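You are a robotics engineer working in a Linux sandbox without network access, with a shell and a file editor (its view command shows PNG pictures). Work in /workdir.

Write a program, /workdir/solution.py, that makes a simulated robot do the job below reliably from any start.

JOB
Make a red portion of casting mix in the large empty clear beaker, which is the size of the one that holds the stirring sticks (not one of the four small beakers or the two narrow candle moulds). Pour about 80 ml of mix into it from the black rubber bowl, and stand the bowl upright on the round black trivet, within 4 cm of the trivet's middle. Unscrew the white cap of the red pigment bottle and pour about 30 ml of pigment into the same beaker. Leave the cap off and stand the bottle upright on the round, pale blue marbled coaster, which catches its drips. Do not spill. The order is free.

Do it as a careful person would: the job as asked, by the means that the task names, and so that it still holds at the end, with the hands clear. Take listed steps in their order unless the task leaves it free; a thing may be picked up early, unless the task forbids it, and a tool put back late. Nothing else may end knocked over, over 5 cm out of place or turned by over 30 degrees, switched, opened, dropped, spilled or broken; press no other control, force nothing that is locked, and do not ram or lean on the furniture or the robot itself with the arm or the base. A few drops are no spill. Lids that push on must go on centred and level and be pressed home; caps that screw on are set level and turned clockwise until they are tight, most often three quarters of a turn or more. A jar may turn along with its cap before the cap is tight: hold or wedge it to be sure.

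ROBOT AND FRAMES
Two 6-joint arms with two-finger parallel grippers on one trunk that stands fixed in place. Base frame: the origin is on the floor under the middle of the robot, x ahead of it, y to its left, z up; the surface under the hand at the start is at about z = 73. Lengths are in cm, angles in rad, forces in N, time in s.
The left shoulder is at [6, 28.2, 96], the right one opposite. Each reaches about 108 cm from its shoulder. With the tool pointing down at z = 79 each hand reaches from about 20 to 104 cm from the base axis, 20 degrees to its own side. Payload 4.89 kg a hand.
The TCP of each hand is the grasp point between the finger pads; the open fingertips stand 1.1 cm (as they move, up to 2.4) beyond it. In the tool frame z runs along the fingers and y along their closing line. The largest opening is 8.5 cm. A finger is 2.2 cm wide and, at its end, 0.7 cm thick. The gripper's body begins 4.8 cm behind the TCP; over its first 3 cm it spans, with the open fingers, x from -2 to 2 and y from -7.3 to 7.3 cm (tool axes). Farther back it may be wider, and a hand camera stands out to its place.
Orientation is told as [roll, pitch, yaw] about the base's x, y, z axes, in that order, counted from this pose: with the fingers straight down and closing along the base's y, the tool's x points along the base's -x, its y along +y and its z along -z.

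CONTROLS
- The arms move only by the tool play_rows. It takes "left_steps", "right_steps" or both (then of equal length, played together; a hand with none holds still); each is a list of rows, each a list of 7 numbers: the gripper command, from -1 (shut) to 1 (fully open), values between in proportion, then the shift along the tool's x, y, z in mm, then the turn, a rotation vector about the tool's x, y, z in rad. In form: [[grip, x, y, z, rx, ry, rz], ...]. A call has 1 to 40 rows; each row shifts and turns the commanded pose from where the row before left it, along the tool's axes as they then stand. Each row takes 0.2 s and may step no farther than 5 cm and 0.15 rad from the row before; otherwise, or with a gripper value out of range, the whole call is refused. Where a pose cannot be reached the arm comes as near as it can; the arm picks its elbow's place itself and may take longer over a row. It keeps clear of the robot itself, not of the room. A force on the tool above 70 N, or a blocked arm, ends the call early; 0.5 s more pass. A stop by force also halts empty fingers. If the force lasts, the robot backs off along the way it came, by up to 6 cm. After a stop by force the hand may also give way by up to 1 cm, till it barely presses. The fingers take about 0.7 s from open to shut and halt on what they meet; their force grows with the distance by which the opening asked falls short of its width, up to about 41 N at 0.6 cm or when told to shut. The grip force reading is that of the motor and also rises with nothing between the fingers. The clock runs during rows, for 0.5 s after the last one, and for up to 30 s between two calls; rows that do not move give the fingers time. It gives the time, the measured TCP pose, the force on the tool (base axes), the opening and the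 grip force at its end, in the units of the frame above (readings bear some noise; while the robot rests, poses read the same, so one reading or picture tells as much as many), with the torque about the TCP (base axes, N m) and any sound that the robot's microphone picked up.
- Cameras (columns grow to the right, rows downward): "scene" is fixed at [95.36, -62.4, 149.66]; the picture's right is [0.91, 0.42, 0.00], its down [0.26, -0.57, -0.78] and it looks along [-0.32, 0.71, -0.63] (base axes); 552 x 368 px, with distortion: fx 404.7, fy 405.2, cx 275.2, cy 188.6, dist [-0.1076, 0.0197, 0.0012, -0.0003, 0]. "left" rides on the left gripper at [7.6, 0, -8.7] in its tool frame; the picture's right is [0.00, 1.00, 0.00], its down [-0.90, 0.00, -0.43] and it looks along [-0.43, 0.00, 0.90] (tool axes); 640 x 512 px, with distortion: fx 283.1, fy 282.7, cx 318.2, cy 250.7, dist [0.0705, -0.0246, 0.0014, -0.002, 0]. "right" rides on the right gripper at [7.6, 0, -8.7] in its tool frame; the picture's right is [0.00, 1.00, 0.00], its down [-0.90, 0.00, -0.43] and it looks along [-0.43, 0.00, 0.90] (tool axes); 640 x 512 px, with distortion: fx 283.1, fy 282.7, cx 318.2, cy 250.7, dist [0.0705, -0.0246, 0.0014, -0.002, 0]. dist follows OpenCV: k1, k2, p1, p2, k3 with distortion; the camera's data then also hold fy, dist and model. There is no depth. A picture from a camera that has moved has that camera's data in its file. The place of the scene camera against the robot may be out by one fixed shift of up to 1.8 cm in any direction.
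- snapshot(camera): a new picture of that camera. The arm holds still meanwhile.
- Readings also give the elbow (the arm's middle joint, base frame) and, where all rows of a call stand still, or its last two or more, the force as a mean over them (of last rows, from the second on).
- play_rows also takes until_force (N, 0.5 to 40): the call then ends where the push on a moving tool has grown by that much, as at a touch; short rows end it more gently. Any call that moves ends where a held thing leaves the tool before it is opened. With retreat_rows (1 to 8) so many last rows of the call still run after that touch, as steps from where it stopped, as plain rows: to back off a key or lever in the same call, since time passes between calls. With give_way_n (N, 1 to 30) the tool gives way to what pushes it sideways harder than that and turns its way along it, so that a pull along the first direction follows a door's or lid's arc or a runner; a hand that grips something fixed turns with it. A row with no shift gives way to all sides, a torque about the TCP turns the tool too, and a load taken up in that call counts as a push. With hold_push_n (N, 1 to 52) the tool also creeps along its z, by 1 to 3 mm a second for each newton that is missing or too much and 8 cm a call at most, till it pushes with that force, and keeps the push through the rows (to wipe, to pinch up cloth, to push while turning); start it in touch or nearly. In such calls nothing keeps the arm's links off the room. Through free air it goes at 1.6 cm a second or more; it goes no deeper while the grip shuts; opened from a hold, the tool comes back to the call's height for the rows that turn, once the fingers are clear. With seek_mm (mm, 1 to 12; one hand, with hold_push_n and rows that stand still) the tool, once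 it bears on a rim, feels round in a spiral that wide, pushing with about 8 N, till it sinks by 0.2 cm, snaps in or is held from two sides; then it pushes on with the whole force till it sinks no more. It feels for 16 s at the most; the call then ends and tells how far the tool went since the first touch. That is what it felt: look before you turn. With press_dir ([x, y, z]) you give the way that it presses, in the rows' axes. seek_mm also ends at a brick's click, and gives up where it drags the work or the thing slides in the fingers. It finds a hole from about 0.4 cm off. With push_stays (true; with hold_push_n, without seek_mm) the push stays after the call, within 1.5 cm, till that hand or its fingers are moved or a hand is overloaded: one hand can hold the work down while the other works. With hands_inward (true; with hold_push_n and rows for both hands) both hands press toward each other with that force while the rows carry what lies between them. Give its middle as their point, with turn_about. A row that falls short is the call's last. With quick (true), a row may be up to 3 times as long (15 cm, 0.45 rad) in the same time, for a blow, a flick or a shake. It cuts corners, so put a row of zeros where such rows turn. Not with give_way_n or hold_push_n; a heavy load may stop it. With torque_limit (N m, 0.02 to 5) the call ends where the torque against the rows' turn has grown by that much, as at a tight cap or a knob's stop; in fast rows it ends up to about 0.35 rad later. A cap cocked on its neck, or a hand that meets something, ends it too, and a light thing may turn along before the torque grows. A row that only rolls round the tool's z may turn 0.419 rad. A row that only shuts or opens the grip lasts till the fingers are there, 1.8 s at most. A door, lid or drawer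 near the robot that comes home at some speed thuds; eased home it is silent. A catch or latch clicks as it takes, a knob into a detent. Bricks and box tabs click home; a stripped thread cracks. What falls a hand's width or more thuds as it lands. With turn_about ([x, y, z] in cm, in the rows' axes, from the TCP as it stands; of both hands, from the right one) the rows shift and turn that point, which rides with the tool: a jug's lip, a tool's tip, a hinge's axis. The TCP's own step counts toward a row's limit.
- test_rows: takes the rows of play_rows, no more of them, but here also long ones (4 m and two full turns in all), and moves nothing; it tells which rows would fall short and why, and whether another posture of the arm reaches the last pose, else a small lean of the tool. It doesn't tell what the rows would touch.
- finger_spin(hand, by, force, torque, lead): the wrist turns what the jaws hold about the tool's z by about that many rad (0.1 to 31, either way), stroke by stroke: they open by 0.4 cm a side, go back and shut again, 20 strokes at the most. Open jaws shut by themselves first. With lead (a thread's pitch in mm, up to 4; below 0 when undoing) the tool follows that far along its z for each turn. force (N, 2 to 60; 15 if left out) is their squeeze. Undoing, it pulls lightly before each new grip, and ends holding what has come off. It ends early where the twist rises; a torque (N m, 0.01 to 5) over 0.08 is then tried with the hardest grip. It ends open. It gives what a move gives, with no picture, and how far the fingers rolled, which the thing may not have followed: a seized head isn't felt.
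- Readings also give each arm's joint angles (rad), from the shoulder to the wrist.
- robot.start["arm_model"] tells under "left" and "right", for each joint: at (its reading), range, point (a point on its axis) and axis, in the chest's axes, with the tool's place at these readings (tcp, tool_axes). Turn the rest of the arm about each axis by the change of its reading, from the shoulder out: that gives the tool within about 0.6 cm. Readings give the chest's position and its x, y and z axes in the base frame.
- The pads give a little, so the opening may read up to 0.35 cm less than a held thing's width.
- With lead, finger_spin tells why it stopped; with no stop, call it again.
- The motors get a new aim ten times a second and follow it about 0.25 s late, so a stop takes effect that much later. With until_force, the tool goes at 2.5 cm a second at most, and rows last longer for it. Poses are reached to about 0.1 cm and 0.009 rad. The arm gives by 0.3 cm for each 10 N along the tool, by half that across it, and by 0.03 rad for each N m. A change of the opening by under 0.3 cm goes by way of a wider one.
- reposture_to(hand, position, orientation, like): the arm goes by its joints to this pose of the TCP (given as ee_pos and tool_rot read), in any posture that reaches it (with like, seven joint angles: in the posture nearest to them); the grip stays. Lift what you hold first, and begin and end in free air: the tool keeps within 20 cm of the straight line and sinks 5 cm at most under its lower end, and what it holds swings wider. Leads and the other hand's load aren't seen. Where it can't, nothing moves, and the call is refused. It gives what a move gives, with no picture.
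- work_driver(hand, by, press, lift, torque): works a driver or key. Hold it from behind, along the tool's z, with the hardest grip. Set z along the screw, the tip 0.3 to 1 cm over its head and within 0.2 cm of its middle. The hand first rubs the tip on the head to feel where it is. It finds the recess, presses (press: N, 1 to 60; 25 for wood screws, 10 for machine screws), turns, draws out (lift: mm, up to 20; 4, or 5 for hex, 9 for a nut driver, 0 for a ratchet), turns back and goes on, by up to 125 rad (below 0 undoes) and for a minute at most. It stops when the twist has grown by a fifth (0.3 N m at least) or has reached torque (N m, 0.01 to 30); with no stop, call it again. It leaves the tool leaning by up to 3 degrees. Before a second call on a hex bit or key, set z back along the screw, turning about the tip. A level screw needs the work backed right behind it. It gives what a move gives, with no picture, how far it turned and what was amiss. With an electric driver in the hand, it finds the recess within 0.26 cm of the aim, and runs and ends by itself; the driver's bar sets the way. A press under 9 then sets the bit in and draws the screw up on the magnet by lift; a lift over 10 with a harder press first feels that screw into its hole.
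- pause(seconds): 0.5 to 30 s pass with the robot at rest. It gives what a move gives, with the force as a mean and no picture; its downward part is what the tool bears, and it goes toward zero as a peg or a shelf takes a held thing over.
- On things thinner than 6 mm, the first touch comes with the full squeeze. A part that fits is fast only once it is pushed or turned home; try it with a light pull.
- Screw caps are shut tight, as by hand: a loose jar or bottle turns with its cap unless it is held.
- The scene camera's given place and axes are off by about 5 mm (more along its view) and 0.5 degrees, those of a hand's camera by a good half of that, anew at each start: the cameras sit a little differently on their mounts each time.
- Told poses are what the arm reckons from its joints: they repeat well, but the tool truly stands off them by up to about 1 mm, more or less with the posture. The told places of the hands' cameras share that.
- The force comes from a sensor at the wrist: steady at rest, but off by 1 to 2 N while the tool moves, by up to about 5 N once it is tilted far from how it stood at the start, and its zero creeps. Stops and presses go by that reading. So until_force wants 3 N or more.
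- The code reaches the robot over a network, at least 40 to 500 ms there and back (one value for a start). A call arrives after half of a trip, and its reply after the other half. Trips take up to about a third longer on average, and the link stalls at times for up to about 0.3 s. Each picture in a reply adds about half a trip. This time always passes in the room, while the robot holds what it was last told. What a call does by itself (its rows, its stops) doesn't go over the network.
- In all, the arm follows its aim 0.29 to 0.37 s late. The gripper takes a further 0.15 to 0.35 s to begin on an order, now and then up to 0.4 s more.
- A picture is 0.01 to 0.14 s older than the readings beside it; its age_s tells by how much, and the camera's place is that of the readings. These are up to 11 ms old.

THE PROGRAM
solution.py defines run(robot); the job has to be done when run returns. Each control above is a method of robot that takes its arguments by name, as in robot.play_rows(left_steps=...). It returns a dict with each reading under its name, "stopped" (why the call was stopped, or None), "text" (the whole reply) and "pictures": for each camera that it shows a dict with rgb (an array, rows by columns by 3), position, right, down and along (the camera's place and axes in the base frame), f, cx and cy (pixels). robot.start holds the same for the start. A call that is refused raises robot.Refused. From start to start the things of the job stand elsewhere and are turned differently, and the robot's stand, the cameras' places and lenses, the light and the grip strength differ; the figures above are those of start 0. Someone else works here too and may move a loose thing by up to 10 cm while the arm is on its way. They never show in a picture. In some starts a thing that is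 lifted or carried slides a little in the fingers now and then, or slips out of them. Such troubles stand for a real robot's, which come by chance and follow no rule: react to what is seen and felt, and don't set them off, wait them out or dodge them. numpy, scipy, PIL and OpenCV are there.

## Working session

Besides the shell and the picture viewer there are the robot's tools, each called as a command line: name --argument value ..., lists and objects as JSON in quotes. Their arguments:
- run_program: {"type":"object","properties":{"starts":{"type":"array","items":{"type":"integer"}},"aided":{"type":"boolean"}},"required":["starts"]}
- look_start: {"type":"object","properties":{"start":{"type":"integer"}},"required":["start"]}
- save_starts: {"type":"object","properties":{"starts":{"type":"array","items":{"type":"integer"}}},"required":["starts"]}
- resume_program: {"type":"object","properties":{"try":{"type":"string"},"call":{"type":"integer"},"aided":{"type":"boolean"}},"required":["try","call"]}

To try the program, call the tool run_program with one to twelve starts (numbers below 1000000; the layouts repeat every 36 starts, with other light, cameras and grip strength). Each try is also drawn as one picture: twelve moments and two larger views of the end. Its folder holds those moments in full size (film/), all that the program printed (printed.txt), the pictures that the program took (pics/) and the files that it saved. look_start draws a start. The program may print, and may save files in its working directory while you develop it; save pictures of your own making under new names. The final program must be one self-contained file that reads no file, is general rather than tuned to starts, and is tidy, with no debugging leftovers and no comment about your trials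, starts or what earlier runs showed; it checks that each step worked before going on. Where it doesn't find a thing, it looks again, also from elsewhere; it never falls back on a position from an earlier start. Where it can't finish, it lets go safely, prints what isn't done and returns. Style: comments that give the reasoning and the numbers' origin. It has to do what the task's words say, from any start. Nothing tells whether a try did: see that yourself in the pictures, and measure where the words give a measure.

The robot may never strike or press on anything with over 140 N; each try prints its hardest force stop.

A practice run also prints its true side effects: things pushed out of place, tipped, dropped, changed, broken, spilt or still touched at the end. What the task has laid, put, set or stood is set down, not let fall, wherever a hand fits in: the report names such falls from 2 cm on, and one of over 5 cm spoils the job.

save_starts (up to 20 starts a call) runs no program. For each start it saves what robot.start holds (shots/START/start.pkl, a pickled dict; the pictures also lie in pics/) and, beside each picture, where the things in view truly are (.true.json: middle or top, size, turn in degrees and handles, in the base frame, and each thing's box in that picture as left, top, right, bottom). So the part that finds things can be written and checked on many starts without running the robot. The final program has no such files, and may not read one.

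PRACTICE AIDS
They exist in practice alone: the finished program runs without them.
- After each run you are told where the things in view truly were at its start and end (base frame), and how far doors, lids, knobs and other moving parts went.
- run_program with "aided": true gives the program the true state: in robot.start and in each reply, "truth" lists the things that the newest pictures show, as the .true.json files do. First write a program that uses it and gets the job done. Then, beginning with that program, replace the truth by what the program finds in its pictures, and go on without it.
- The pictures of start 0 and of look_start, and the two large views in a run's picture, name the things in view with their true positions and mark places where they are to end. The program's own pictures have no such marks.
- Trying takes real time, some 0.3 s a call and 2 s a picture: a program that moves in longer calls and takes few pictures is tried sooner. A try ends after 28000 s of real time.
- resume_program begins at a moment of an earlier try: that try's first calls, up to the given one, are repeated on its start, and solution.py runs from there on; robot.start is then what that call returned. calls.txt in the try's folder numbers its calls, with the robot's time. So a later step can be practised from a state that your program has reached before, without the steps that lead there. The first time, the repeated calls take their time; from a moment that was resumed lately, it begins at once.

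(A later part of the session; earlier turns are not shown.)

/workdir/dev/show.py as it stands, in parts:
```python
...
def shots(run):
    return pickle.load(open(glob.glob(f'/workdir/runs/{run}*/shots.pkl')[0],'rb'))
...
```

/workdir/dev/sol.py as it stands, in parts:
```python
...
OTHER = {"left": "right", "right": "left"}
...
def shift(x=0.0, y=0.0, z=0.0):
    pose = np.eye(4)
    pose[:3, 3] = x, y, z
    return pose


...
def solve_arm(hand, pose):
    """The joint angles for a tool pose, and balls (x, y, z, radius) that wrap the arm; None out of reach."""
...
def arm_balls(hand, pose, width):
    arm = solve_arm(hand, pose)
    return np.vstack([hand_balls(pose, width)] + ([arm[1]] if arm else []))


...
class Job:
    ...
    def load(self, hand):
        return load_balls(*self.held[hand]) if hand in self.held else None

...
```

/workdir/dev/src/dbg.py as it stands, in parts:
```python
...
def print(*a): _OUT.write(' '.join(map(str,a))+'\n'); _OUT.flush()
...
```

run_program --starts '[147,150,153,154,155,156,158,163,167,169,171,172]'

```text
start 147: the program ran to its end; ended at 541 s after 226 calls; force stops 0; side effects: none; picture: runs/017_start147/film.png
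truly, at the start (base frame, cm): rubber mixing bowl middle [82.2, -4.6, 80.3], turned -88.0 degrees; large beaker middle [55.9, 20.1, 77.9], turned -102.0 degrees; trivet top [44.4, -36.4, 74.4], turned -37.0 degrees; pigment bottle middle [71.1, 12.9, 78.0], turned -3.0 degrees; blue marbled coaster middle [91.5, 18.2, 73.5], turned -19.0 degrees; yellow pigment cap middle [72.0, 26.5, 82.5], turned -80.0 degrees; red pigment cap middle [71.1, 12.9, 82.5], turned -3.0 degrees; blue pigment cap middle [72.5, 36.5, 82.5], turned -95.0 degrees; pigment bottle middle [72.0, 26.5, 78.0], turned -80.0 degrees; stirring stick middle [72.8, -36.2, 80.4], turned -143.0 degrees; stirring stick middle [71.9, -37.5, 80.4], turned -111.0 degrees; stirring stick middle [74.1, -35.7, 80.4], turned -174.0 degrees; stirring stick middle [71.8, -38.9, 80.4], turned -81.0 degrees; pigment bottle middle [72.5, 36.5, 78.0], turned -95.0 degrees; stirring stick middle [75.5, -36.0, 80.4], turned 158.0 degrees; stirring stick middle [72.4, -40.3, 80.4], turned -50.0 degrees
truly, at the end (base frame, cm): rubber mixing bowl middle [44.3, -36.2, 78.8], turned -129.0 degrees; large beaker middle [55.9, 20.1, 77.9], turned -102.0 degrees; trivet top [44.4, -36.4, 74.4], turned -37.0 degrees; pigment bottle middle [91.8, 18.2, 79.0], turned -35.0 degrees; blue marbled coaster middle [91.5, 18.2, 73.5], turned -19.0 degrees; trivet middle [44.4, -36.4, 73.7], turned -37.0 degrees; stirring stick middle [71.8, -38.9, 80.4], turned -81.0 degrees; blue pigment cap middle [72.5, 36.5, 82.5], turned -95.0 degrees; stirring stick middle [72.4, -40.3, 80.4], turned -50.0 degrees; pillar candle mould middle [70.0, -49.0, 78.0], turned -90.0 degrees; stirring stick middle [71.9, -37.5, 80.4], turned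 -111.0 degrees; stirring stick middle [73.5, -41.1, 80.4], turned -21.0 degrees; small beaker middle [70.0, 45.8, 76.7], turned -80.0 degrees; small beaker middle [71.1, 53.8, 76.7], turned -105.0 degrees; stirring stick middle [72.8, -36.2, 80.4], turned -143.0 degrees; stirring stick middle [74.9, -41.2, 80.4], turned 8.0 degrees
truly, parts that move: power button slides from 0 (shut) to 1 (open) mm: -0 at the start, -0 to -0 on the way, -0 at the end; tare button slides from 0 (shut) to 1 (open) mm: -0 at the start, -0 to -0 on the way, -0 at the end; timer button slides from 0 (shut) to 1 (open) mm: -0 at the start, -0 to -0 on the way, -0 at the end; unit button slides from 0 (shut) to 1 (open) mm: -0 at the start, -0 to -0 on the way, -0 at the end; dial turns from 0 (shut) to 355 (open) degrees: 0 at the start, 0 to 0 on the way, 0 at the end

start 150: the program ran to its end; ended at 452 s after 226 calls; force stops 0; side effects: none; picture: runs/017_start150/film.png
truly, at the start (base frame, cm): rubber mixing bowl middle [92.2, -4.6, 80.3], turned -88.0 degrees; large beaker middle [54.5, 6.4, 77.9], turned 9.0 degrees; trivet top [59.0, -19.3, 74.4], turned -130.0 degrees; pigment bottle middle [72.0, 15.0, 78.0], turned -90.0 degrees; blue marbled coaster middle [85.0, 10.9, 73.5], turned 105.0 degrees; trivet middle [59.0, -19.3, 73.7], turned -130.0 degrees; red pigment cap middle [72.0, 15.0, 82.5], turned -90.0 degrees; blue pigment cap middle [82.5, 36.5, 82.5], turned -95.0 degrees; yellow pigment cap middle [82.0, 26.5, 82.5], turned -80.0 degrees; stirring stick middle [81.9, -37.5, 80.4], turned -111.0 degrees; stirring stick middle [82.8, -36.2, 80.4], turned -143.0 degrees
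truly, at the end (base frame, cm): rubber mixing bowl middle [58.9, -19.6, 78.8], turned -141.0 degrees; large beaker middle [54.5, 6.4, 77.9], turned 9.0 degrees; trivet top [59.0, -19.3, 74.4], turned -130.0 degrees; pigment bottle middle [85.2, 10.8, 79.0], turned -101.0 degrees; blue marbled coaster middle [85.0, 10.9, 73.5], turned 105.0 degrees
truly, parts that move: power button slides from 0 (shut) to 1 (open) mm: -0 at the start, -0 to -0 on the way, -0 at the end; tare button slides from 0 (shut) to 1 (open) mm: -0 at the start, -0 to -0 on the way, -0 at the end; timer button slides from 0 (shut) to 1 (open) mm: -0 at the start, -0 to -0 on the way, -0 at the end; unit button slides from 0 (shut) to 1 (open) mm: -0 at the start, -0 to -0 on the way, -0 at the end

start 153: the program ran to its end; ended at 965 s after 479 calls; force stops 0; side effects: none; picture: runs/017_start153/film.png
truly, at the start (base frame, cm): rubber mixing bowl middle [87.2, -4.6, 80.3], turned -88.0 degrees; large beaker middle [62.9, -11.1, 77.9], turned -74.0 degrees; trivet top [58.1, -36.0, 74.4], turned -70.0 degrees; pigment bottle middle [79.4, 9.1, 78.0], turned -106.0 degrees; blue marbled coaster middle [100.8, 13.8, 73.5], turned 0.0 degrees; yellow pigment cap middle [77.0, 26.5, 82.5], turned -80.0 degrees; blue pigment cap middle [77.5, 36.5, 82.5], turned -95.0 degrees; pigment bottle middle [77.0, 26.5, 78.0], turned -80.0 degrees; stirring stick middle [76.9, -37.5, 80.4], turned -111.0 degrees; trivet middle [58.1, -36.0, 73.7], turned -70.0 degrees; stirring stick middle [76.8, -38.9, 80.4], turned -81.0 degrees; stirring stick middle [77.8, -36.2, 80.4], turned -143.0 degrees; red pigment cap middle [79.4, 9.1, 82.5], turned -106.0 degrees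; stirring stick middle [77.4, -40.3, 80.4], turned -50.0 degrees; stirring stick middle [79.1, -35.7, 80.4], turned -174.0 degrees; pigment bottle middle [77.5, 36.5, 78.0], turned -95.0 degrees
truly, at the end (base frame, cm): rubber mixing bowl middle [58.0, -36.3, 78.8], turned -150.0 degrees; large beaker middle [62.9, -11.1, 77.9], turned -74.0 degrees; trivet top [58.1, -36.0, 74.4], turned -70.0 degrees; pigment bottle middle [101.0, 13.7, 79.0], turned 122.0 degrees; blue marbled coaster middle [100.8, 13.8, 73.5], turned 0.0 degrees; trivet middle [58.1, -36.0, 73.7], turned -70.0 degrees; stirring stick middle [76.8, -38.9, 80.4], turned -81.0 degrees; blue pigment cap middle [77.5, 36.5, 82.5], turned -95.0 degrees; pillar candle mould middle [75.0, -49.0, 78.0], turned -90.0 degrees; stirring stick middle [77.4, -40.3, 80.4], turned -50.0 degrees; stirring stick middle [76.9, -37.5, 80.4], turned -111.0 degrees; small beaker middle [75.0, 45.8, 76.7], turned -80.0 degrees; stirring stick middle [78.5, -41.1, 80.4], turned -21.0 degrees; tabbed wick middle [71.6, -62.7, 74.0], turned 91.0 degrees; small beaker middle [76.1, 53.8, 76.7], turned -105.0 degrees; stirring stick middle [77.8, -36.2, 80.4], turned -143.0 degrees
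truly, parts that move: power button slides from 0 (shut) to 1 (open) mm: -0 at the start, -0 to -0 on the way, -0 at the end; tare button slides from 0 (shut) to 1 (open) mm: -0 at the start, -0 to -0 on the way, -0 at the end; timer button slides from 0 (shut) to 1 (open) mm: -0 at the start, -0 to -0 on the way, -0 at the end; unit button slides from 0 (shut) to 1 (open) mm: -0 at the start, -0 to -0 on the way, -0 at the end

start 154: the program ran to its end; ended at 490 s after 226 calls; force stops 0; side effects: none; picture: runs/017_start154/film.png
truly, at the start (base frame, cm): rubber mixing bowl middle [82.2, -4.6, 80.3], turned -88.0 degrees; large beaker middle [58.3, 24.2, 77.9], turned -39.0 degrees; trivet top [44.4, -33.6, 74.4], turned -82.0 degrees; pigment bottle middle [72.1, 14.0, 78.0], turned -110.0 degrees; blue marbled coaster middle [96.9, -4.5, 73.5], turned -46.0 degrees; blue pigment cap middle [72.5, 36.5, 82.5], turned -95.0 degrees; yellow pigment cap middle [72.0, 26.5, 82.5], turned -80.0 degrees; red pigment cap middle [72.1, 14.0, 82.5], turned -110.0 degrees; pigment bottle middle [72.5, 36.5, 78.0], turned -95.0 degrees; pigment bottle middle [72.0, 26.5, 78.0], turned -80.0 degrees; small beaker middle [70.0, 45.8, 76.7], turned -80.0 degrees; stirring stick middle [71.9, -37.5, 80.4], turned -111.0 degrees; stirring stick middle [72.8, -36.2, 80.4], turned -143.0 degrees; stirring stick middle [71.8, -38.9, 80.4], turned -81.0 degrees; stirring stick middle [74.1, -35.7, 80.4], turned -174.0 degrees; trivet middle [44.4, -33.6, 73.7], turned -82.0 degrees
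truly, at the end (base frame, cm): rubber mixing bowl middle [44.1, -33.6, 78.8], turned -118.0 degrees; large beaker middle [58.3, 24.2, 77.9], turned -39.0 degrees; trivet top [44.4, -33.6, 74.4], turned -82.0 degrees; pigment bottle middle [97.0, -4.6, 79.0], turned 179.0 degrees; blue marbled coaster middle [96.9, -4.5, 73.5], turned -46.0 degrees; trivet middle [44.4, -33.6, 73.7], turned -82.0 degrees; blue pigment cap middle [72.5, 36.5, 82.5], turned -95.0 degrees; stirring stick middle [71.8, -38.9, 80.4], turned -81.0 degrees; stirring stick middle [72.4, -40.3, 80.4], turned -50.0 degrees; pillar candle mould middle [70.0, -49.0, 78.0], turned -90.0 degrees; stirring stick middle [71.9, -37.5, 80.4], turned -111.0 degrees; stirring stick middle [73.5, -41.1, 80.4], turned -21.0 degrees; small beaker middle [70.0, 45.8, 76.7], turned -80.0 degrees; small beaker middle [71.1, 53.8, 76.7], turned -105.0 degrees; stirring stick middle [72.8, -36.2, 80.4], turned -143.0 degrees; stirring stick middle [74.9, -41.2, 80.4], turned 8.0 degrees
truly, parts that move: power button slides from 0 (shut) to 1 (open) mm: -0 at the start, -0 to -0 on the way, -0 at the end; tare button slides from 0 (shut) to 1 (open) mm: -0 at the start, -0 to -0 on the way, -0 at the end; timer button slides from 0 (shut) to 1 (open) mm: -0 at the start, -0 to -0 on the way, -0 at the end; unit button slides from 0 (shut) to 1 (open) mm: -0 at the start, -0 to -0 on the way, -0 at the end

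start 155: the program ran to its end; ended at 522 s after 240 calls; force stops 0; side effects: none; picture: runs/017_start155/film.png
truly, at the start (base frame, cm): rubber mixing bowl middle [92.2, -4.6, 80.3], turned -88.0 degrees; large beaker middle [55.1, 0.8, 77.9], turned 146.0 degrees; trivet top [57.0, -18.0, 74.4], turned -161.0 degrees; pigment bottle middle [84.5, 11.4, 78.0], turned 39.0 degrees; blue marbled coaster middle [96.5, 9.6, 73.5], turned -33.0 degrees; yellow pigment cap middle [82.0, 26.5, 82.5], turned -80.0 degrees; blue pigment cap middle [82.5, 36.5, 82.5], turned -95.0 degrees; stirring stick middle [81.9, -37.5, 80.4], turned -111.0 degrees; stirring stick middle [82.8, -36.2, 80.4], turned -143.0 degrees; stirring stick middle [81.8, -38.9, 80.4], turned -81.0 degrees; trivet middle [57.0, -18.0, 73.7], turned -161.0 degrees; stirring stick middle [84.1, -35.7, 80.4], turned -174.0 degrees; stirring stick middle [82.4, -40.3, 80.4], turned -50.0 degrees; stirring stick middle [85.5, -36.0, 80.4], turned 158.0 degrees; stirring stick middle [83.5, -41.1, 80.4], turned -21.0 degrees; stirring stick middle [86.7, -36.8, 80.4], turned 128.0 degrees
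truly, at the end (base frame, cm): rubber mixing bowl middle [56.9, -18.0, 78.8], turned -131.0 degrees; large beaker middle [55.1, 0.8, 77.9], turned 146.0 degrees; trivet top [57.0, -18.0, 74.4], turned -161.0 degrees; pigment bottle middle [103.1, 8.1, 79.0], turned 85.0 degrees; blue marbled coaster middle [103.1, 7.9, 73.5], turned -34.0 degrees
truly, parts that move: power button slides from 0 (shut) to 1 (open) mm: -0 at the start, -0 to -0 on the way, -0 at the end; tare button slides from 0 (shut) to 1 (open) mm: -0 at the start, -0 to -0 on the way, -0 at the end; timer button slides from 0 (shut) to 1 (open) mm: -0 at the start, -0 to -0 on the way, -0 at the end; unit button slides from 0 (shut) to 1 (open) mm: -0 at the start, -0 to -0 on the way, -0 at the end

start 156: the program ran to its end; ended at 491 s after 247 calls; force stops 0; side effects: none; picture: runs/017_start156/film.png
truly, at the start (base frame, cm): rubber mixing bowl middle [82.2, -9.6, 80.3], turned -88.0 degrees; large beaker middle [46.6, -2.0, 77.9], turned -145.0 degrees; trivet top [52.4, -47.7, 74.4], turned 91.0 degrees; pigment bottle middle [63.2, -6.2, 78.0], turned 172.0 degrees; blue marbled coaster middle [86.7, 23.1, 73.5], turned -169.0 degrees; stirring stick middle [71.9, -42.5, 80.4], turned -111.0 degrees; stirring stick middle [72.8, -41.2, 80.4], turned -143.0 degrees; stirring stick middle [71.8, -43.9, 80.4], turned -81.0 degrees; stirring stick middle [74.1, -40.7, 80.4], turned -173.0 degrees; stirring stick middle [72.4, -45.3, 80.4], turned -50.0 degrees; stirring stick middle [75.5, -40.9, 80.4], turned 158.0 degrees; stirring stick middle [73.5, -46.1, 80.4], turned -21.0 degrees; stirring stick middle [76.7, -41.8, 80.4], turned 128.0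 degrees; yellow pigment cap middle [72.0, 21.5, 82.5], turned -80.0 degrees; stirring stick middle [74.9, -46.2, 80.4], turned 8.0 degrees; stirring stick middle [77.2, -43.1, 80.4], turned 99.0 degrees
truly, at the end (base frame, cm): rubber mixing bowl middle [52.2, -47.8, 78.8], turned -118.0 degrees; large beaker middle [46.6, -2.0, 77.9], turned -145.0 degrees; trivet top [52.4, -47.7, 74.4], turned 91.0 degrees; pigment bottle middle [86.8, 23.3, 79.0], turned -128.0 degrees; blue marbled coaster middle [86.7, 23.1, 73.5], turned -169.0 degrees; trivet middle [52.4, -47.7, 73.7], turned 91.0 degrees; stirring stick middle [71.8, -43.9, 80.4], turned -81.0 degrees; stirring stick middle [72.4, -45.3, 80.4], turned -50.0 degrees; stirring stick middle [71.9, -42.5, 80.4], turned -111.0 degrees; stirring stick middle [73.5, -46.1, 80.4], turned -21.0 degrees; stirring stick middle [72.8, -41.2, 80.4], turned -143.0 degrees; pillar candle mould middle [70.0, -54.0, 78.0], turned -90.0 degrees; stirring stick middle [74.9, -46.2, 80.4], turned 8.0 degrees; stirring stick middle [74.1, -40.7, 80.4], turned -173.0 degrees; small beaker middle [71.1, 48.8, 76.7], turned -105.0 degrees; small beaker middle [69.9, 40.8, 76.7], turned -80.0 degrees
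truly, parts that move: power button slides from 0 (shut) to 1 (open) mm: -0 at the start, -0 to -0 on the way, -0 at the end; tare button slides from 0 (shut) to 1 (open) mm: -0 at the start, -0 to -0 on the way, -0 at the end; timer button slides from 0 (shut) to 1 (open) mm: -0 at the start, -0 to -0 on the way, -0 at the end; unit button slides from 0 (shut) to 1 (open) mm: -0 at the start, -0 to -0 on the way, -0 at the end; dial turns from 0 (shut) to 355 (open) degrees: 0 at the start, 0 to 0 on the way, 0 at the end

start 158: the program ran to its end; ended at 464 s after 226 calls; force stops 0; side effects: none; picture: runs/017_start158/film.png
truly, at the start (base frame, cm): rubber mixing bowl middle [72.2, 0.4, 80.3], turned -88.0 degrees; large beaker middle [33.5, 3.6, 77.9], turned -113.0 degrees; trivet top [34.7, -21.6, 74.4], turned -33.0 degrees; pigment bottle middle [57.5, 20.5, 78.0], turned 89.0 degrees; blue marbled coaster middle [92.8, 17.9, 73.5], turned 44.0 degrees; blue pigment cap middle [62.5, 41.5, 82.5], turned -95.0 degrees; yellow pigment cap middle [62.0, 31.5, 82.5], turned -80.0 degrees; red pigment cap middle [57.5, 20.5, 82.5], turned 89.0 degrees; pigment bottle middle [62.5, 41.5, 78.0], turned -95.0 degrees; pigment bottle middle [62.0, 31.5, 78.0], turned -80.0 degrees; stirring stick middle [62.8, -31.2, 80.4], turned -143.0 degrees; stirring stick middle [64.1, -30.7, 80.4], turned -174.0 degrees; stirring stick middle [61.9, -32.5, 80.4], turned -111.0 degrees; small beaker middle [60.0, 50.8, 76.7], turned -80.0 degrees; stirring stick middle [65.5, -31.0, 80.4], turned 158.0 degrees; stirring stick middle [61.8, -33.9, 80.4], turned -81.0 degrees
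truly, at the end (base frame, cm): rubber mixing bowl middle [34.6, -21.5, 78.8], turned -119.0 degrees; large beaker middle [33.5, 3.6, 77.9], turned -113.0 degrees; trivet top [34.7, -21.6, 74.4], turned -33.0 degrees; pigment bottle middle [93.0, 18.0, 79.0], turned 101.0 degrees; blue marbled coaster middle [92.8, 17.9, 73.5], turned 44.0 degrees; blue pigment cap middle [62.5, 41.5, 82.5], turned -95.0 degrees; small beaker middle [60.0, 50.8, 76.7], turned -80.0 degrees; pillar candle mould middle [60.0, -44.0, 78.0], turned -90.0 degrees; stirring stick middle [62.4, -35.3, 80.4], turned -50.0 degrees; yellow pigment cap middle [62.0, 31.5, 82.5], turned -80.0 degrees; stirring stick middle [63.5, -36.1, 80.4], turned -21.0 degrees; stirring stick middle [61.8, -33.9, 80.4], turned -81.0 degrees; tabbed wick middle [56.6, -57.7, 74.0], turned 91.0 degrees; small beaker middle [61.1, 58.8, 76.7], turned -105.0 degrees; stirring stick middle [64.9, -36.2, 80.4], turned 8.0 degrees; stirring stick middle [61.9, -32.5, 80.4], turned -111.0 degrees
truly, parts that move: unit button slides from 0 (shut) to 1 (open) mm: -0 at the start, -0 to -0 on the way, -0 at the end; tare button slides from 0 (shut) to 1 (open) mm: -0 at the start, -0 to -0 on the way, -0 at the end; timer button slides from 0 (shut) to 1 (open) mm: -0 at the start, -0 to -0 on the way, -0 at the end; power button slides from 0 (shut) to 1 (open) mm: -0 at the start, -0 to -0 on the way, -0 at the end

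start 163: the program ran to its end; ended at 571 s after 279 calls; force stops 0; side effects: none; picture: runs/017_start163/film.png
truly, at the start (base frame, cm): rubber mixing bowl middle [87.2, -4.6, 80.3], turned -88.0 degrees; large beaker middle [62.7, 14.6, 77.9], turned 95.0 degrees; trivet top [53.3, -14.3, 74.4], turned 86.0 degrees; pigment bottle middle [79.3, 15.8, 78.0], turned -18.0 degrees; blue marbled coaster middle [104.1, 7.1, 73.5], turned -92.0 degrees; blue pigment cap middle [77.5, 36.5, 82.5], turned -95.0 degrees; trivet middle [53.3, -14.3, 73.7], turned 86.0 degrees; yellow pigment cap middle [77.0, 26.5, 82.5], turned -80.0 degrees; pigment bottle middle [77.5, 36.5, 78.0], turned -95.0 degrees; small beaker middle [75.0, 45.8, 76.7], turned -80.0 degrees; pigment bottle middle [77.0, 26.5, 78.0], turned -80.0 degrees; stirring stick middle [76.9, -37.5, 80.4], turned -111.0 degrees; stirring stick middle [77.8, -36.2, 80.4], turned -143.0 degrees; stirring stick middle [76.8, -38.9, 80.4], turned -81.0 degrees; stirring stick middle [79.1, -35.7, 80.4], turned -174.0 degrees; red pigment cap middle [79.3, 15.8, 82.5], turned -18.0 degrees
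truly, at the end (base frame, cm): rubber mixing bowl middle [53.3, -13.9, 78.8], turned -137.0 degrees; large beaker middle [62.7, 14.6, 77.9], turned 95.0 degrees; pigment bottle middle [104.3, 7.0, 79.0], turned -95.0 degrees; blue marbled coaster middle [104.1, 7.1, 73.5], turned -92.0 degrees; stirring stick middle [76.8, -38.9, 80.4], turned -81.0 degrees; pillar candle mould middle [75.0, -49.0, 78.0], turned -90.0 degrees; stirring stick middle [77.4, -40.3, 80.4], turned -50.0 degrees; blue pigment cap middle [77.5, 36.5, 82.5], turned -95.0 degrees; stirring stick middle [76.9, -37.5, 80.4], turned -111.0 degrees; small beaker middle [75.0, 45.8, 76.7], turned -80.0 degrees; stirring stick middle [78.5, -41.1, 80.4], turned -21.0 degrees; tabbed wick middle [71.6, -62.7, 74.0], turned 91.0 degrees; small beaker middle [76.1, 53.8, 76.7], turned -105.0 degrees; stirring stick middle [77.8, -36.2, 80.4], turned -143.0 degrees; stirring stick middle [79.9, -41.2, 80.4], turned 8.0 degrees
truly, parts that move: power button slides from 0 (shut) to 1 (open) mm: -0 at the start, -0 to -0 on the way, -0 at the end; tare button slides from 0 (shut) to 1 (open) mm: -0 at the start, -0 to -0 on the way, -0 at the end; timer button slides from 0 (shut) to 1 (open) mm: -0 at the start, -0 to -0 on the way, -0 at the end; unit button slides from 0 (shut) to 1 (open) mm: -0 at the start, -0 to -0 on the way, -0 at the end

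start 167: the program ran to its end; ended at 438 s after 227 calls; force stops 0; side effects: none; picture: runs/017_start167/film.png
truly, at the start (base frame, cm): rubber mixing bowl middle [87.2, -9.6, 80.3], turned -88.0 degrees; large beaker middle [49.2, -4.5, 77.9], turned 81.0 degrees; trivet top [61.9, -22.3, 74.4], turned -48.0 degrees; pigment bottle middle [76.1, 10.7, 78.0], turned 11.0 degrees; blue marbled coaster middle [94.6, 12.8, 73.5], turned 11.0 degrees; trivet middle [61.9, -22.3, 73.7], turned -48.0 degrees; power button middle [76.8, -14.4, 74.8], slid to -0.0 (shut 0.0, open 0.1); stirring stick middle [77.8, -41.2, 80.4], turned -143.0 degrees; tare button middle [78.4, -14.7, 75.1], slid to -0.0 (shut 0.0, open 0.1); stirring stick middle [76.9, -42.5, 80.4], turned -111.0 degrees; stirring stick middle [79.1, -40.7, 80.4], turned -174.0 degrees; stirring stick middle [76.8, -43.9, 80.4], turned -81.0 degrees; stirring stick middle [80.5, -41.0, 80.4], turned 158.0 degrees; timer button middle [76.5, -5.6, 74.8], slid to -0.0 (shut 0.0, open 0.1); stirring stick middle [77.4, -45.3, 80.4], turned -50.0 degrees; stirring stick middle [81.7, -41.8, 80.4], turned 128.0 degrees
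truly, at the end (base frame, cm): rubber mixing bowl middle [61.7, -22.3, 78.8], turned -107.0 degrees; large beaker middle [49.2, -4.5, 77.9], turned 81.0 degrees; pigment bottle middle [94.6, 12.7, 79.0], turned -48.0 degrees; blue marbled coaster middle [94.6, 12.8, 73.5], turned 11.0 degrees; stirring stick middle [76.8, -43.9, 80.4], turned -81.0 degrees; stirring stick middle [77.4, -45.3, 80.4], turned -50.0 degrees; stirring stick middle [76.9, -42.5, 80.4], turned -111.0 degrees; stirring stick middle [78.5, -46.1, 80.4], turned -21.0 degrees; pillar candle mould middle [75.0, -54.0, 78.0], turned -90.0 degrees; stirring stick middle [77.8, -41.2, 80.4], turned -143.0 degrees; small beaker middle [76.1, 48.8, 76.7], turned -105.0 degrees; stirring stick middle [79.9, -46.2, 80.4], turned 8.0 degrees; small beaker middle [75.0, 40.8, 76.7], turned -80.0 degrees; stirring stick middle [79.1, -40.7, 80.4], turned -174.0 degrees; blue pigment cap middle [77.5, 31.5, 82.5], turned -95.0 degrees; stirring stick middle [81.2, -45.7, 80.4], turned 38.0 degrees
truly, parts that move: power button slides from 0 (shut) to 1 (open) mm: -0 at the start, -0 to -0 on the way, -0 at the end; tare button slides from 0 (shut) to 1 (open) mm: -0 at the start, -0 to -0 on the way, -0 at the end; timer button slides from 0 (shut) to 1 (open) mm: -0 at the start, -0 to -0 on the way, -0 at the end; dial turns from 0 (shut) to 355 (open) degrees: 0 at the start, 0 to 0 on the way, 0 at the end; unit button slides from 0 (shut) to 1 (open) mm: -0 at the start, -0 to -0 on the way, -0 at the end

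start 169: the program ran to its end; ended at 505 s after 226 calls; force stops 0; side effects: none; picture: runs/017_start169/film.png
truly, at the start (base frame, cm): rubber mixing bowl middle [87.2, -9.6, 80.3], turned -88.0 degrees; large beaker middle [50.9, -2.9, 77.9], turned -8.0 degrees; trivet top [55.5, -25.3, 74.4], turned -91.0 degrees; pigment bottle middle [89.6, 12.9, 78.0], turned 146.0 degrees; blue marbled coaster middle [101.0, -11.1, 73.5], turned 160.0 degrees; yellow pigment cap middle [77.0, 21.5, 82.5], turned -80.0 degrees; blue pigment cap middle [77.5, 31.5, 82.5], turned -95.0 degrees; pigment bottle middle [77.0, 21.5, 78.0], turned -80.0 degrees; pigment bottle middle [77.5, 31.5, 78.0], turned -95.0 degrees; trivet middle [55.5, -25.3, 73.7], turned -91.0 degrees; small beaker middle [75.0, 40.8, 76.7], turned -80.0 degrees; red pigment cap middle [89.6, 12.9, 82.5], turned 146.0 degrees; small beaker middle [84.9, 39.8, 76.7], turned -65.0 degrees; small beaker middle [76.1, 48.8, 76.7], turned -105.0 degrees; power button middle [76.8, -14.4, 74.8], slid to -0.0 (shut 0.0, open 0.1); stirring stick middle [77.8, -41.2, 80.4], turned -143.0 degrees
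truly, at the end (base frame, cm): rubber mixing bowl middle [55.3, -25.4, 78.8], turned -108.0 degrees; large beaker middle [50.9, -2.9, 77.9], turned -8.0 degrees; trivet top [55.5, -25.3, 74.4], turned -91.0 degrees; pigment bottle middle [101.1, -11.2, 79.0], turned 64.0 degrees; blue marbled coaster middle [101.0, -11.1, 73.5], turned 160.0 degrees; stirring stick middle [76.8, -43.9, 80.4], turned -81.0 degrees; stirring stick middle [77.4, -45.3, 80.4], turned -50.0 degrees; stirring stick middle [76.9, -42.5, 80.4], turned -111.0 degrees; trivet middle [55.5, -25.3, 73.7], turned -91.0 degrees; stirring stick middle [78.5, -46.1, 80.4], turned -21.0 degrees; dial middle [59.0, 78.0, 77.8], turned to 0.0 degrees (shut 0.0, open 355.0); pillar candle mould middle [75.0, -54.0, 78.0], turned -90.0 degrees; stirring stick middle [77.8, -41.2, 80.4], turned -143.0 degrees; small beaker middle [76.1, 48.8, 76.7], turned -105.0 degrees; stirring stick middle [79.9, -46.2, 80.4], turned 8.0 degrees; small beaker middle [75.0, 40.8, 76.7], turned -80.0 degrees
truly, parts that move: power button slides from 0 (shut) to 1 (open) mm: -0 at the start, -0 to -0 on the way, -0 at the end; dial turns from 0 (shut) to 355 (open) degrees: 0 at the start, 0 to 0 on the way, 0 at the end; tare button slides from 0 (shut) to 1 (open) mm: -0 at the start, -0 to -0 on the way, -0 at the end; timer button slides from 0 (shut) to 1 (open) mm: -0 at the start, -0 to -0 on the way, -0 at the end; unit button slides from 0 (shut) to 1 (open) mm: -0 at the start, -0 to -0 on the way, -0 at the end

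start 171: the program ran to its end; ended at 544 s after 239 calls; force stops 0; side effects: none; picture: runs/017_start171/film.png
truly, at the start (base frame, cm): rubber mixing bowl middle [72.2, 0.4, 80.3], turned -88.0 degrees; large beaker middle [49.6, 5.9, 77.9], turned -90.0 degrees; trivet top [35.3, -21.9, 74.4], turned -29.0 degrees; pigment bottle middle [68.6, 21.7, 78.0], turned -106.0 degrees; blue marbled coaster middle [95.1, 10.9, 73.5], turned 143.0 degrees; yellow pigment cap middle [62.0, 31.5, 82.5], turned -80.0 degrees; red pigment cap middle [68.6, 21.7, 82.5], turned -106.0 degrees; blue pigment cap middle [62.5, 41.5, 82.5], turned -95.0 degrees; pigment bottle middle [62.0, 31.5, 78.0], turned -80.0 degrees; pigment bottle middle [62.5, 41.5, 78.0], turned -95.0 degrees; timer button middle [61.5, 4.4, 74.8], slid to -0.0 (shut 0.0, open 0.1); unit button middle [63.1, 4.8, 75.1], slid to -0.0 (shut 0.0, open 0.1); small beaker middle [60.0, 50.8, 76.7], turned -80.0 degrees; power button middle [61.8, -4.4, 74.8], slid to -0.0 (shut 0.0, open 0.1); digital scale middle [69.5, 0.3, 74.3], turned -88.0 degrees; stirring stick middle [62.8, -31.2, 80.4], turned -143.0 degrees
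truly, at the end (base frame, cm): rubber mixing bowl middle [35.3, -21.9, 78.8], turned -118.0 degrees; large beaker middle [49.6, 5.9, 77.9], turned -90.0 degrees; trivet top [35.3, -21.9, 74.4], turned -29.0 degrees; pigment bottle middle [95.5, 10.8, 79.0], turned 164.0 degrees; blue marbled coaster middle [95.1, 10.9, 73.5], turned 143.0 degrees; blue pigment cap middle [62.5, 41.5, 82.5], turned -95.0 degrees; small beaker middle [60.0, 50.8, 76.7], turned -80.0 degrees; pillar candle mould middle [60.0, -44.0, 78.0], turned -90.0 degrees; stirring stick middle [62.4, -35.3, 80.4], turned -50.0 degrees; yellow pigment cap middle [62.0, 31.5, 82.5], turned -80.0 degrees; stirring stick middle [63.5, -36.1, 80.4], turned -21.0 degrees; stirring stick middle [61.8, -33.9, 80.4], turned -81.0 degrees; tabbed wick middle [56.6, -57.7, 74.0], turned 91.0 degrees; stirring stick middle [64.9, -36.2, 80.4], turned 8.0 degrees; stirring stick middle [61.9, -32.5, 80.4], turned -111.0 degrees; pigment bottle middle [62.5, 41.5, 78.0], turned -95.0 degrees
truly, parts that move: timer button slides from 0 (shut) to 1 (open) mm: -0 at the start, -0 to -0 on the way, -0 at the end; unit button slides from 0 (shut) to 1 (open) mm: -0 at the start, -0 to -0 on the way, -0 at the end; power button slides from 0 (shut) to 1 (open) mm: -0 at the start, -0 to -0 on the way, -0 at the end; tare button slides from 0 (shut) to 1 (open) mm: -0 at the start, -0 to -0 on the way, -0 at the end

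start 172: the program ran to its end; ended at 484 s after 226 calls; force stops 0; side effects: none; picture: runs/017_start172/film.png
truly, at the start (base frame, cm): rubber mixing bowl middle [87.2, 0.4, 80.3], turned -88.0 degrees; large beaker middle [63.3, -2.5, 77.9], turned 16.0 degrees; trivet top [53.5, -28.4, 74.4], turned 130.0 degrees; pigment bottle middle [70.8, 18.5, 78.0], turned 161.0 degrees; blue marbled coaster middle [92.9, 34.5, 73.5], turned -180.0 degrees; blue pigment cap middle [77.5, 41.5, 82.5], turned -95.0 degrees; yellow pigment cap middle [77.0, 31.5, 82.5], turned -80.0 degrees; trivet middle [53.5, -28.4, 73.7], turned 130.0 degrees; red pigment cap middle [70.8, 18.5, 82.5], turned 161.0 degrees; pigment bottle middle [77.5, 41.5, 78.0], turned -95.0 degrees; pigment bottle middle [77.0, 31.5, 78.0], turned -80.0 degrees; stirring stick middle [76.9, -32.5, 80.4], turned -111.0 degrees; stirring stick middle [77.8, -31.2, 80.4], turned -143.0 degrees; stirring stick middle [76.8, -33.9, 80.4], turned -81.0 degrees; small beaker middle [75.0, 50.8, 76.7], turned -80.0 degrees; stirring stick middle [79.1, -30.7, 80.4], turned -174.0 degrees
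truly, at the end (base frame, cm): rubber mixing bowl middle [53.4, -28.4, 78.8], turned -125.0 degrees; large beaker middle [63.3, -2.5, 77.9], turned 16.0 degrees; trivet top [53.5, -28.4, 74.4], turned 130.0 degrees; pigment bottle middle [92.9, 35.0, 79.0], turned 76.0 degrees; blue marbled coaster middle [92.9, 34.5, 73.5], turned -180.0 degrees; trivet middle [53.5, -28.4, 73.7], turned 130.0 degrees; blue pigment cap middle [77.5, 41.5, 82.5], turned -95.0 degrees; tabbed wick middle [71.6, -57.7, 74.0], turned 91.0 degrees; small beaker middle [75.0, 50.8, 76.7], turned -80.0 degrees; pillar candle mould middle [75.0, -44.0, 78.0], turned -90.0 degrees; yellow pigment cap middle [77.0, 31.5, 82.5], turned -80.0 degrees; stirring stick middle [77.4, -35.3, 80.4], turned -50.0 degrees; stirring stick middle [76.8, -33.9, 80.4], turned -81.0 degrees; tabbed wick middle [74.0, -57.9, 74.0], turned 90.0 degrees; small beaker middle [76.1, 58.8, 76.7], turned -105.0 degrees; tabbed wick middle [72.8, -59.2, 74.0], turned -91.0 degrees
truly, parts that move: timer button slides from 0 (shut) to 1 (open) mm: -0 at the start, -0 to -0 on the way, -0 at the end; power button slides from 0 (shut) to 1 (open) mm: -0 at the start, -0 to -0 on the way, -0 at the end; unit button slides from 0 (shut) to 1 (open) mm: -0 at the start, -0 to -0 on the way, -0 at the end; tare button slides from 0 (shut) to 1 (open) mm: -0 at the start, -0 to -0 on the way, -0 at the end; pail handle turns from 122 (shut) to 0 (open) degrees: 122 at the start, 122 to 122 on the way, 122 at the end
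```

```bash
cd /workdir/dev; python3 rep.py 017 12 | cut -c1-1500
```

```text
== 017_start147 END 540.6 {bowl: 78.8, bottle: 28.0}  47.9:52 50.7:78 (74) 79.2:86 83.0:102 stops 7
== 017_start150 END 452.4 {bowl: 76.3, bottle: 30.7}  47.9:44 51.9:76 (75) 79.2:82 84.0:106 stops 7
== 017_start153 END 965.2 {bowl: 82.6, bottle: 31.9}  47.9:37 52.7:82 (85) 79.2:93 83.9:117 stops 7
    TEXT left hand out of reach, approached as far as the arm can: row 6 (row 6: the arm would meet the other arm; short by 0.9 cm and 0.0 rad) | Setback: the left hand did not get to its pose | TEXT left hand out of reach, approached as far as the arm can: row 6 (row 6: the arm would meet the other arm; short by 0.7 cm and 0.0 rad) | Setback: the left hand did not get to its pose | TEXT left hand out of reach, approached as far as the arm can: row 7 (row 7: the arm would meet the other arm; short by 1.3 cm and 0.0 rad) | Setback: the left hand did not get to its pose | TEXT left hand out of reach, approached as far as the arm can: row 7 (row 7: the arm would meet the other arm; short by 0.9 cm and 0.0 rad) | Setback: the left hand did not get to its pose | TEXT left hand out of reach, approached as far as the arm can: row 7 (row 7: the arm would meet the other arm; short by 1.3 cm and 0.0 rad) | Setback: the left hand did not get to its pose | TEXT left hand out of reach, approached as far as the arm can: row 7 (row 7: the arm would meet the other arm; short by 0.6 cm and 0.0 rad) | Setback: the left hand did not get to its pose
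== 017_start154 END 490.4 {bowl: 76.3, bottle: 31.8}  47.9:35 52.8:76 (84) 79.2:93 83.2:116 stops 7
    stock trivet 0.41
== 017_start155 END 522.2 {bowl: 76.9, bottle: 30.2}  47.9:52 50.7:76 (78) 79.2:85 84.0:105 84.8:109 stops 7
    456 confirm pic74 coaster 0.12 NONE | tight move the left arm -10.0 | tight move the left arm -10.0 | tight reach the coaster -0.48
== 017_start156 END 491.3 {bowl: 79.4, bottle: 32.3}  47.9:42 52.2:79 (80) 79.2:80 81.0:88 85.6:113 stops 8
    put_at | tight move the right arm -10.0 | tight move the right arm -10.0
== 017_start158 END 463.5 {bowl: 81.3, bottle: 28.4}  47.9:42 52.1:81 (81) 79.2:90 83.7:110 stops 7
== 017_start163 END 570.5 {bowl: 77.5, bottle: 28.8}  47.9:47 50.8:77 (78) 79.2:97 80.6:107 stops 9
    put_at | tight reach the coaster -10.0 | Setback: there is no room to reach the coaster | put_at
== 017_start167 END 437.6 {bowl: 80.1, bottle: 31.3}  47.9:46 51.7:80 (73) 79.2:98 80.1:105 stops 7
== 017_start169 END 505.2 {bowl: 75.6, bottle: 28.7}  47.9:50 51.3:75 (75) 79.2:83 83.8:103 stops 7
    stock coaster 0.38
== 017_start171 END 544.3 {bowl: 78.8, bottle: 28.1}  47.9:49 51.2:78 (76) 79.2:81 84.4:103 85.3:103 85.9:105 stops 7
== 017_start172 END 484.1 {bowl: 75.6, bottle: 27.8}  47.9:52 50.8:75 (70) 79.2:76 84.3:98 stops 7
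    435 regauge pic74 1v 0.20 0.61 [-0.63 0.08 -0.2 ] [ 0.3 12.6 -0.8] 6.53 SLID
```

```bash
cd /workdir/dev; export OMP_NUM_THREADS=1; grep -n -B7 -m1 "would meet" ../runs/017_start153/log.txt | cut -c1-200; cat > t30.py <<'EOF'
import pickle,glob,sys
exec(open('/workdir/dev/sol.py').read())
nm=['sh']*3+['up']*7+['elb']*2+['fore']*8+['w1']*3+['w2']*3+['w3']*2
for d in sorted(sum((glob.glob(f'/workdir/runs/{a}*') for a in sys.argv[1:]),[])):
    L=pickle.load(open(d+'/shots.pkl','rb')); G=[]
    for k,p in enumerate(L):
        T={'left':p['TL'],'right':p['TR']}
        if 'unscrew' in p['tag']:
            T[p['cam']]=shift(z=-12)@T[p['cam']]
            a,b=solve_arm('left',T['left']),solve_arm('right',T['right']); x,y=a[1],b[1]
            M=cdist(x[:,:3],y[:,:3])-x[:,3:]-y[:,3]; i,j=np.unravel_index(M.argmin(),M.shape)
            print(d[-8:],k,p['cam'],'%.1f'%M.min(),nm[i],nm[j],'elb %.1f'%M[10:12,10:12].min(),a[0][:3].round(2),b[0][:3].round(2))
EOF
python3 t30.py 017 014_start131 014_start140 012_start54
```

```text
23-131   regauge pic28 1v 0.73 0.72 [-0.06  0.06 -0.07] [-0.  -0.6 -0.1] 0.52  
24-      STOP stopped in row 14 (right hand): the force on the tool changed by as much as [('[57.0, -30.05, 82.16]', '[-0.5, -0.1, -3.5]', 0.52)]
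25-    stock [] bowl[57.91, -36.37, 74.4]0.63 beaker[63.0, -11.62, 73.0]0.50 trivet[58.04, -36.07, 73.0]0.51 coaster[100.91, 13.76, 73.0]0.68 capped bottle[79.4, 9.04, 73.0]0.68 11
26-174 > uncap ()
27-186   confirm pic43 capped bottle 0.77 [-0.15  0.08]
28-188   confirm pic44 capped bottle 0.63 [-0.09  0.07]
29-200   confirm pic45 capped bottle 0.74 [ 0.39 -0.22]
30:      TEXT left hand out of reach, approached as far as the arm can: row 6 (row 6: the arm would meet the other arm; short by 0.9 cm and 0.0 rad)
_start54 41 right 5.0 elb elb elb 5.0 [0.53 0.92 1.93] [0.54 0.8  1.24]
start131 37 right 0.8 elb elb elb 0.8 [0.51 1.04 1.25] [0.49 1.12 0.62]
start131 50 right 0.8 elb elb elb 0.8 [0.51 1.04 1.25] [0.49 1.11 0.62]
start131 63 right 0.9 elb elb elb 0.9 [0.51 1.04 1.26] [0.49 1.12 0.62]
start131 76 right 0.9 elb elb elb 0.9 [0.51 1.04 1.27] [0.49 1.11 0.64]
start131 89 right 0.9 elb elb elb 0.9 [0.51 1.03 1.27] [0.49 1.11 0.63]
start131 102 right 0.9 elb elb elb 0.9 [0.51 1.03 1.27] [0.5  1.1  0.64]
start131 115 right 1.0 elb elb elb 1.0 [0.51 1.03 1.28] [0.49 1.11 0.62]
start131 128 right 0.9 elb elb elb 0.9 [0.51 1.03 1.29] [0.5  1.11 0.64]
start131 141 right 0.9 elb elb elb 0.9 [0.51 1.03 1.29] [0.5  1.1  0.64]
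start131 154 right 0.9 elb elb elb 0.9 [0.51 1.03 1.29] [0.5  1.1  0.65]
start131 167 right 0.9 elb elb elb 0.9 [0.51 1.02 1.29] [0.5  1.11 0.64]
start140 47 right 2.8 elb elb elb 2.8 [0.43 0.86 1.86] [0.66 1.08 0.69]
start147 45 left 13.6 elb elb elb 13.6 [0.23 0.68 1.45] [0.49 1.06 1.53]
start150 45 right 13.9 w3 w3 elb 18.7 [-0.04  0.9   1.94] [0.56 1.1  0.67]
start153 45 left 7.9 w2 fore elb 10.3 [0.26 0.89 1.07] [0.69 1.38 0.52]
start153 62 left 8.0 w2 fore elb 10.0 [0.26 0.89 1.07] [0.69 1.37 0.54]
start153 79 left 8.1 w2 fore elb 10.3 [0.26 0.88 1.07] [0.69 1.37 0.53]
start153 96 left 8.2 w2 fore elb 9.9 [0.26 0.89 1.07] [0.69 1.36 0.56]
start153 113 left 8.0 w2 fore elb 9.9 [0.26 0.88 1.08] [0.69 1.36 0.56]
start153 130 left 8.2 w2 fore elb 9.6 [0.26 0.89 1.07] [0.69 1.35 0.58]
start153 147 left 8.0 w2 fore elb 9.6 [0.26 0.88 1.08] [0.69 1.35 0.58]
start153 164 right 14.4 w3 w3 elb 15.8 [0.07 0.99 1.67] [0.45 1.15 0.55]
start154 45 left 13.8 elb elb elb 13.8 [0.21 0.69 1.43] [0.5  1.08 1.48]
start155 45 left 9.6 elb elb elb 9.6 [0.21 0.99 0.86] [0.64 1.36 0.72]
start156 49 right 14.1 w3 w3 elb 22.7 [0.56 0.97 1.35] [0.11 0.19 2.23]
start158 45 right 5.4 elb elb elb 5.4 [0.4  0.87 2.23] [0.71 0.9  1.04]
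start163 49 left 11.5 elb elb elb 11.5 [0.17 1.15 0.56] [0.44 1.34 0.84]
start167 45 right 3.2 elb elb elb 3.2 [0.43 1.01 1.62] [0.49 1.11 0.63]
start169 45 left 12.3 elb elb elb 12.3 [0.19 1.14 0.58] [0.38 1.31 0.89]
start171 45 left 13.2 w3 w1 elb 25.3 [0.11 0.57 1.64] [0.42 1.35 0.47]
start172 45 left 9.8 w2 w3 elb 13.2 [0.15 0.63 1.53] [0.79 1.21 1.08]
```

```bash
cd /workdir/dev; export OMP_NUM_THREADS=1; cat > t30.py <<'EOF'
import pickle,glob,sys
exec(open('/workdir/dev/sol.py').read())
nm=(['fing']*4+['body'])*2+['body']*3+['cam']*2+['box']+['sh']*3+['up']*7+['elb']*2+['fore']*8+['w1']*3+['w2']*3+['w3']*2
for d in sorted(sum((glob.glob(f'/workdir/runs/{a}*') for a in sys.argv[1:]),[])):
    L=pickle.load(open(d+'/shots.pkl','rb')); G=[]
    for k,p in enumerate(L):
        T={'left':p['TL'],'right':p['TR']}
        if 'unscrew' in p['tag']:
            h=p['cam']; x,y=arm_balls(h,shift(z=-12)@T[h],5.6),arm_balls(OTHER[h],T[OTHER[h]],6.7)
            M=cdist(x[:,:3],y[:,:3])-x[:,3:]-y[:,3]; o=[]
            for a,b in ((0,0),(0,16),(16,0),(16,16)):
                S=M[a:16 if a==0 else None,b:16 if b==0 else None]; i,j=np.unravel_index(S.argmin(),S.shape); o.append('%.1f %s-%s%d'%(S.min(),nm[a+i],nm[b+j],b+j))
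            print(d[-8:],k,h,o); break
EOF
python3 t30.py 017_start15[035] 017_start172 014_start131 014_start140 012_start51; grep -n "" ../runs/017_start153/calls.txt | awk '$2>198 && $2<212' | head; ls ../runs/017_start153/film
```

```text
_start51 37 left ['1.5 fing-fing5', '5.2 body-w239', '11.8 w3-box15', '5.9 w3-w239']
start131 37 right ['1.0 fing-fing5', '-0.1 cam-fore35', '11.1 w1-body12', '0.8 elb-elb27']
start140 47 right ['1.2 fing-fing5', '3.9 cam-fore35', '11.5 w2-body12', '2.8 elb-elb27']
start150 45 right ['1.2 fing-fing5', '8.0 box-w343', '11.6 w3-box15', '13.9 w3-w343']
start153 45 left ['1.5 fing-fing5', '1.2 fing-fore35', '11.2 fore-body12', '7.9 w2-fore35']
start155 45 left ['1.4 fing-fing5', '5.5 cam-w343', '11.4 w2-body12', '9.6 elb-elb27']
start172 45 left ['1.4 fing-fing5', '5.5 cam-w343', '11.3 w2-body12', '9.8 w2-w342']
99:99 200.2 s play_rows
100:100 200.3 s snapshot
101:101 202.4 s play_rows
102:102 204.8 s play_rows
103:103 210.8 s play_rows
00_0s.png
01_25s.png
02_82s.png
03_110s.png
04_161s.png
05_211s.png
06_303s.png
07_388s.png
08_541s.png
09_682s.png
10_900s.png
11_965s.png
```

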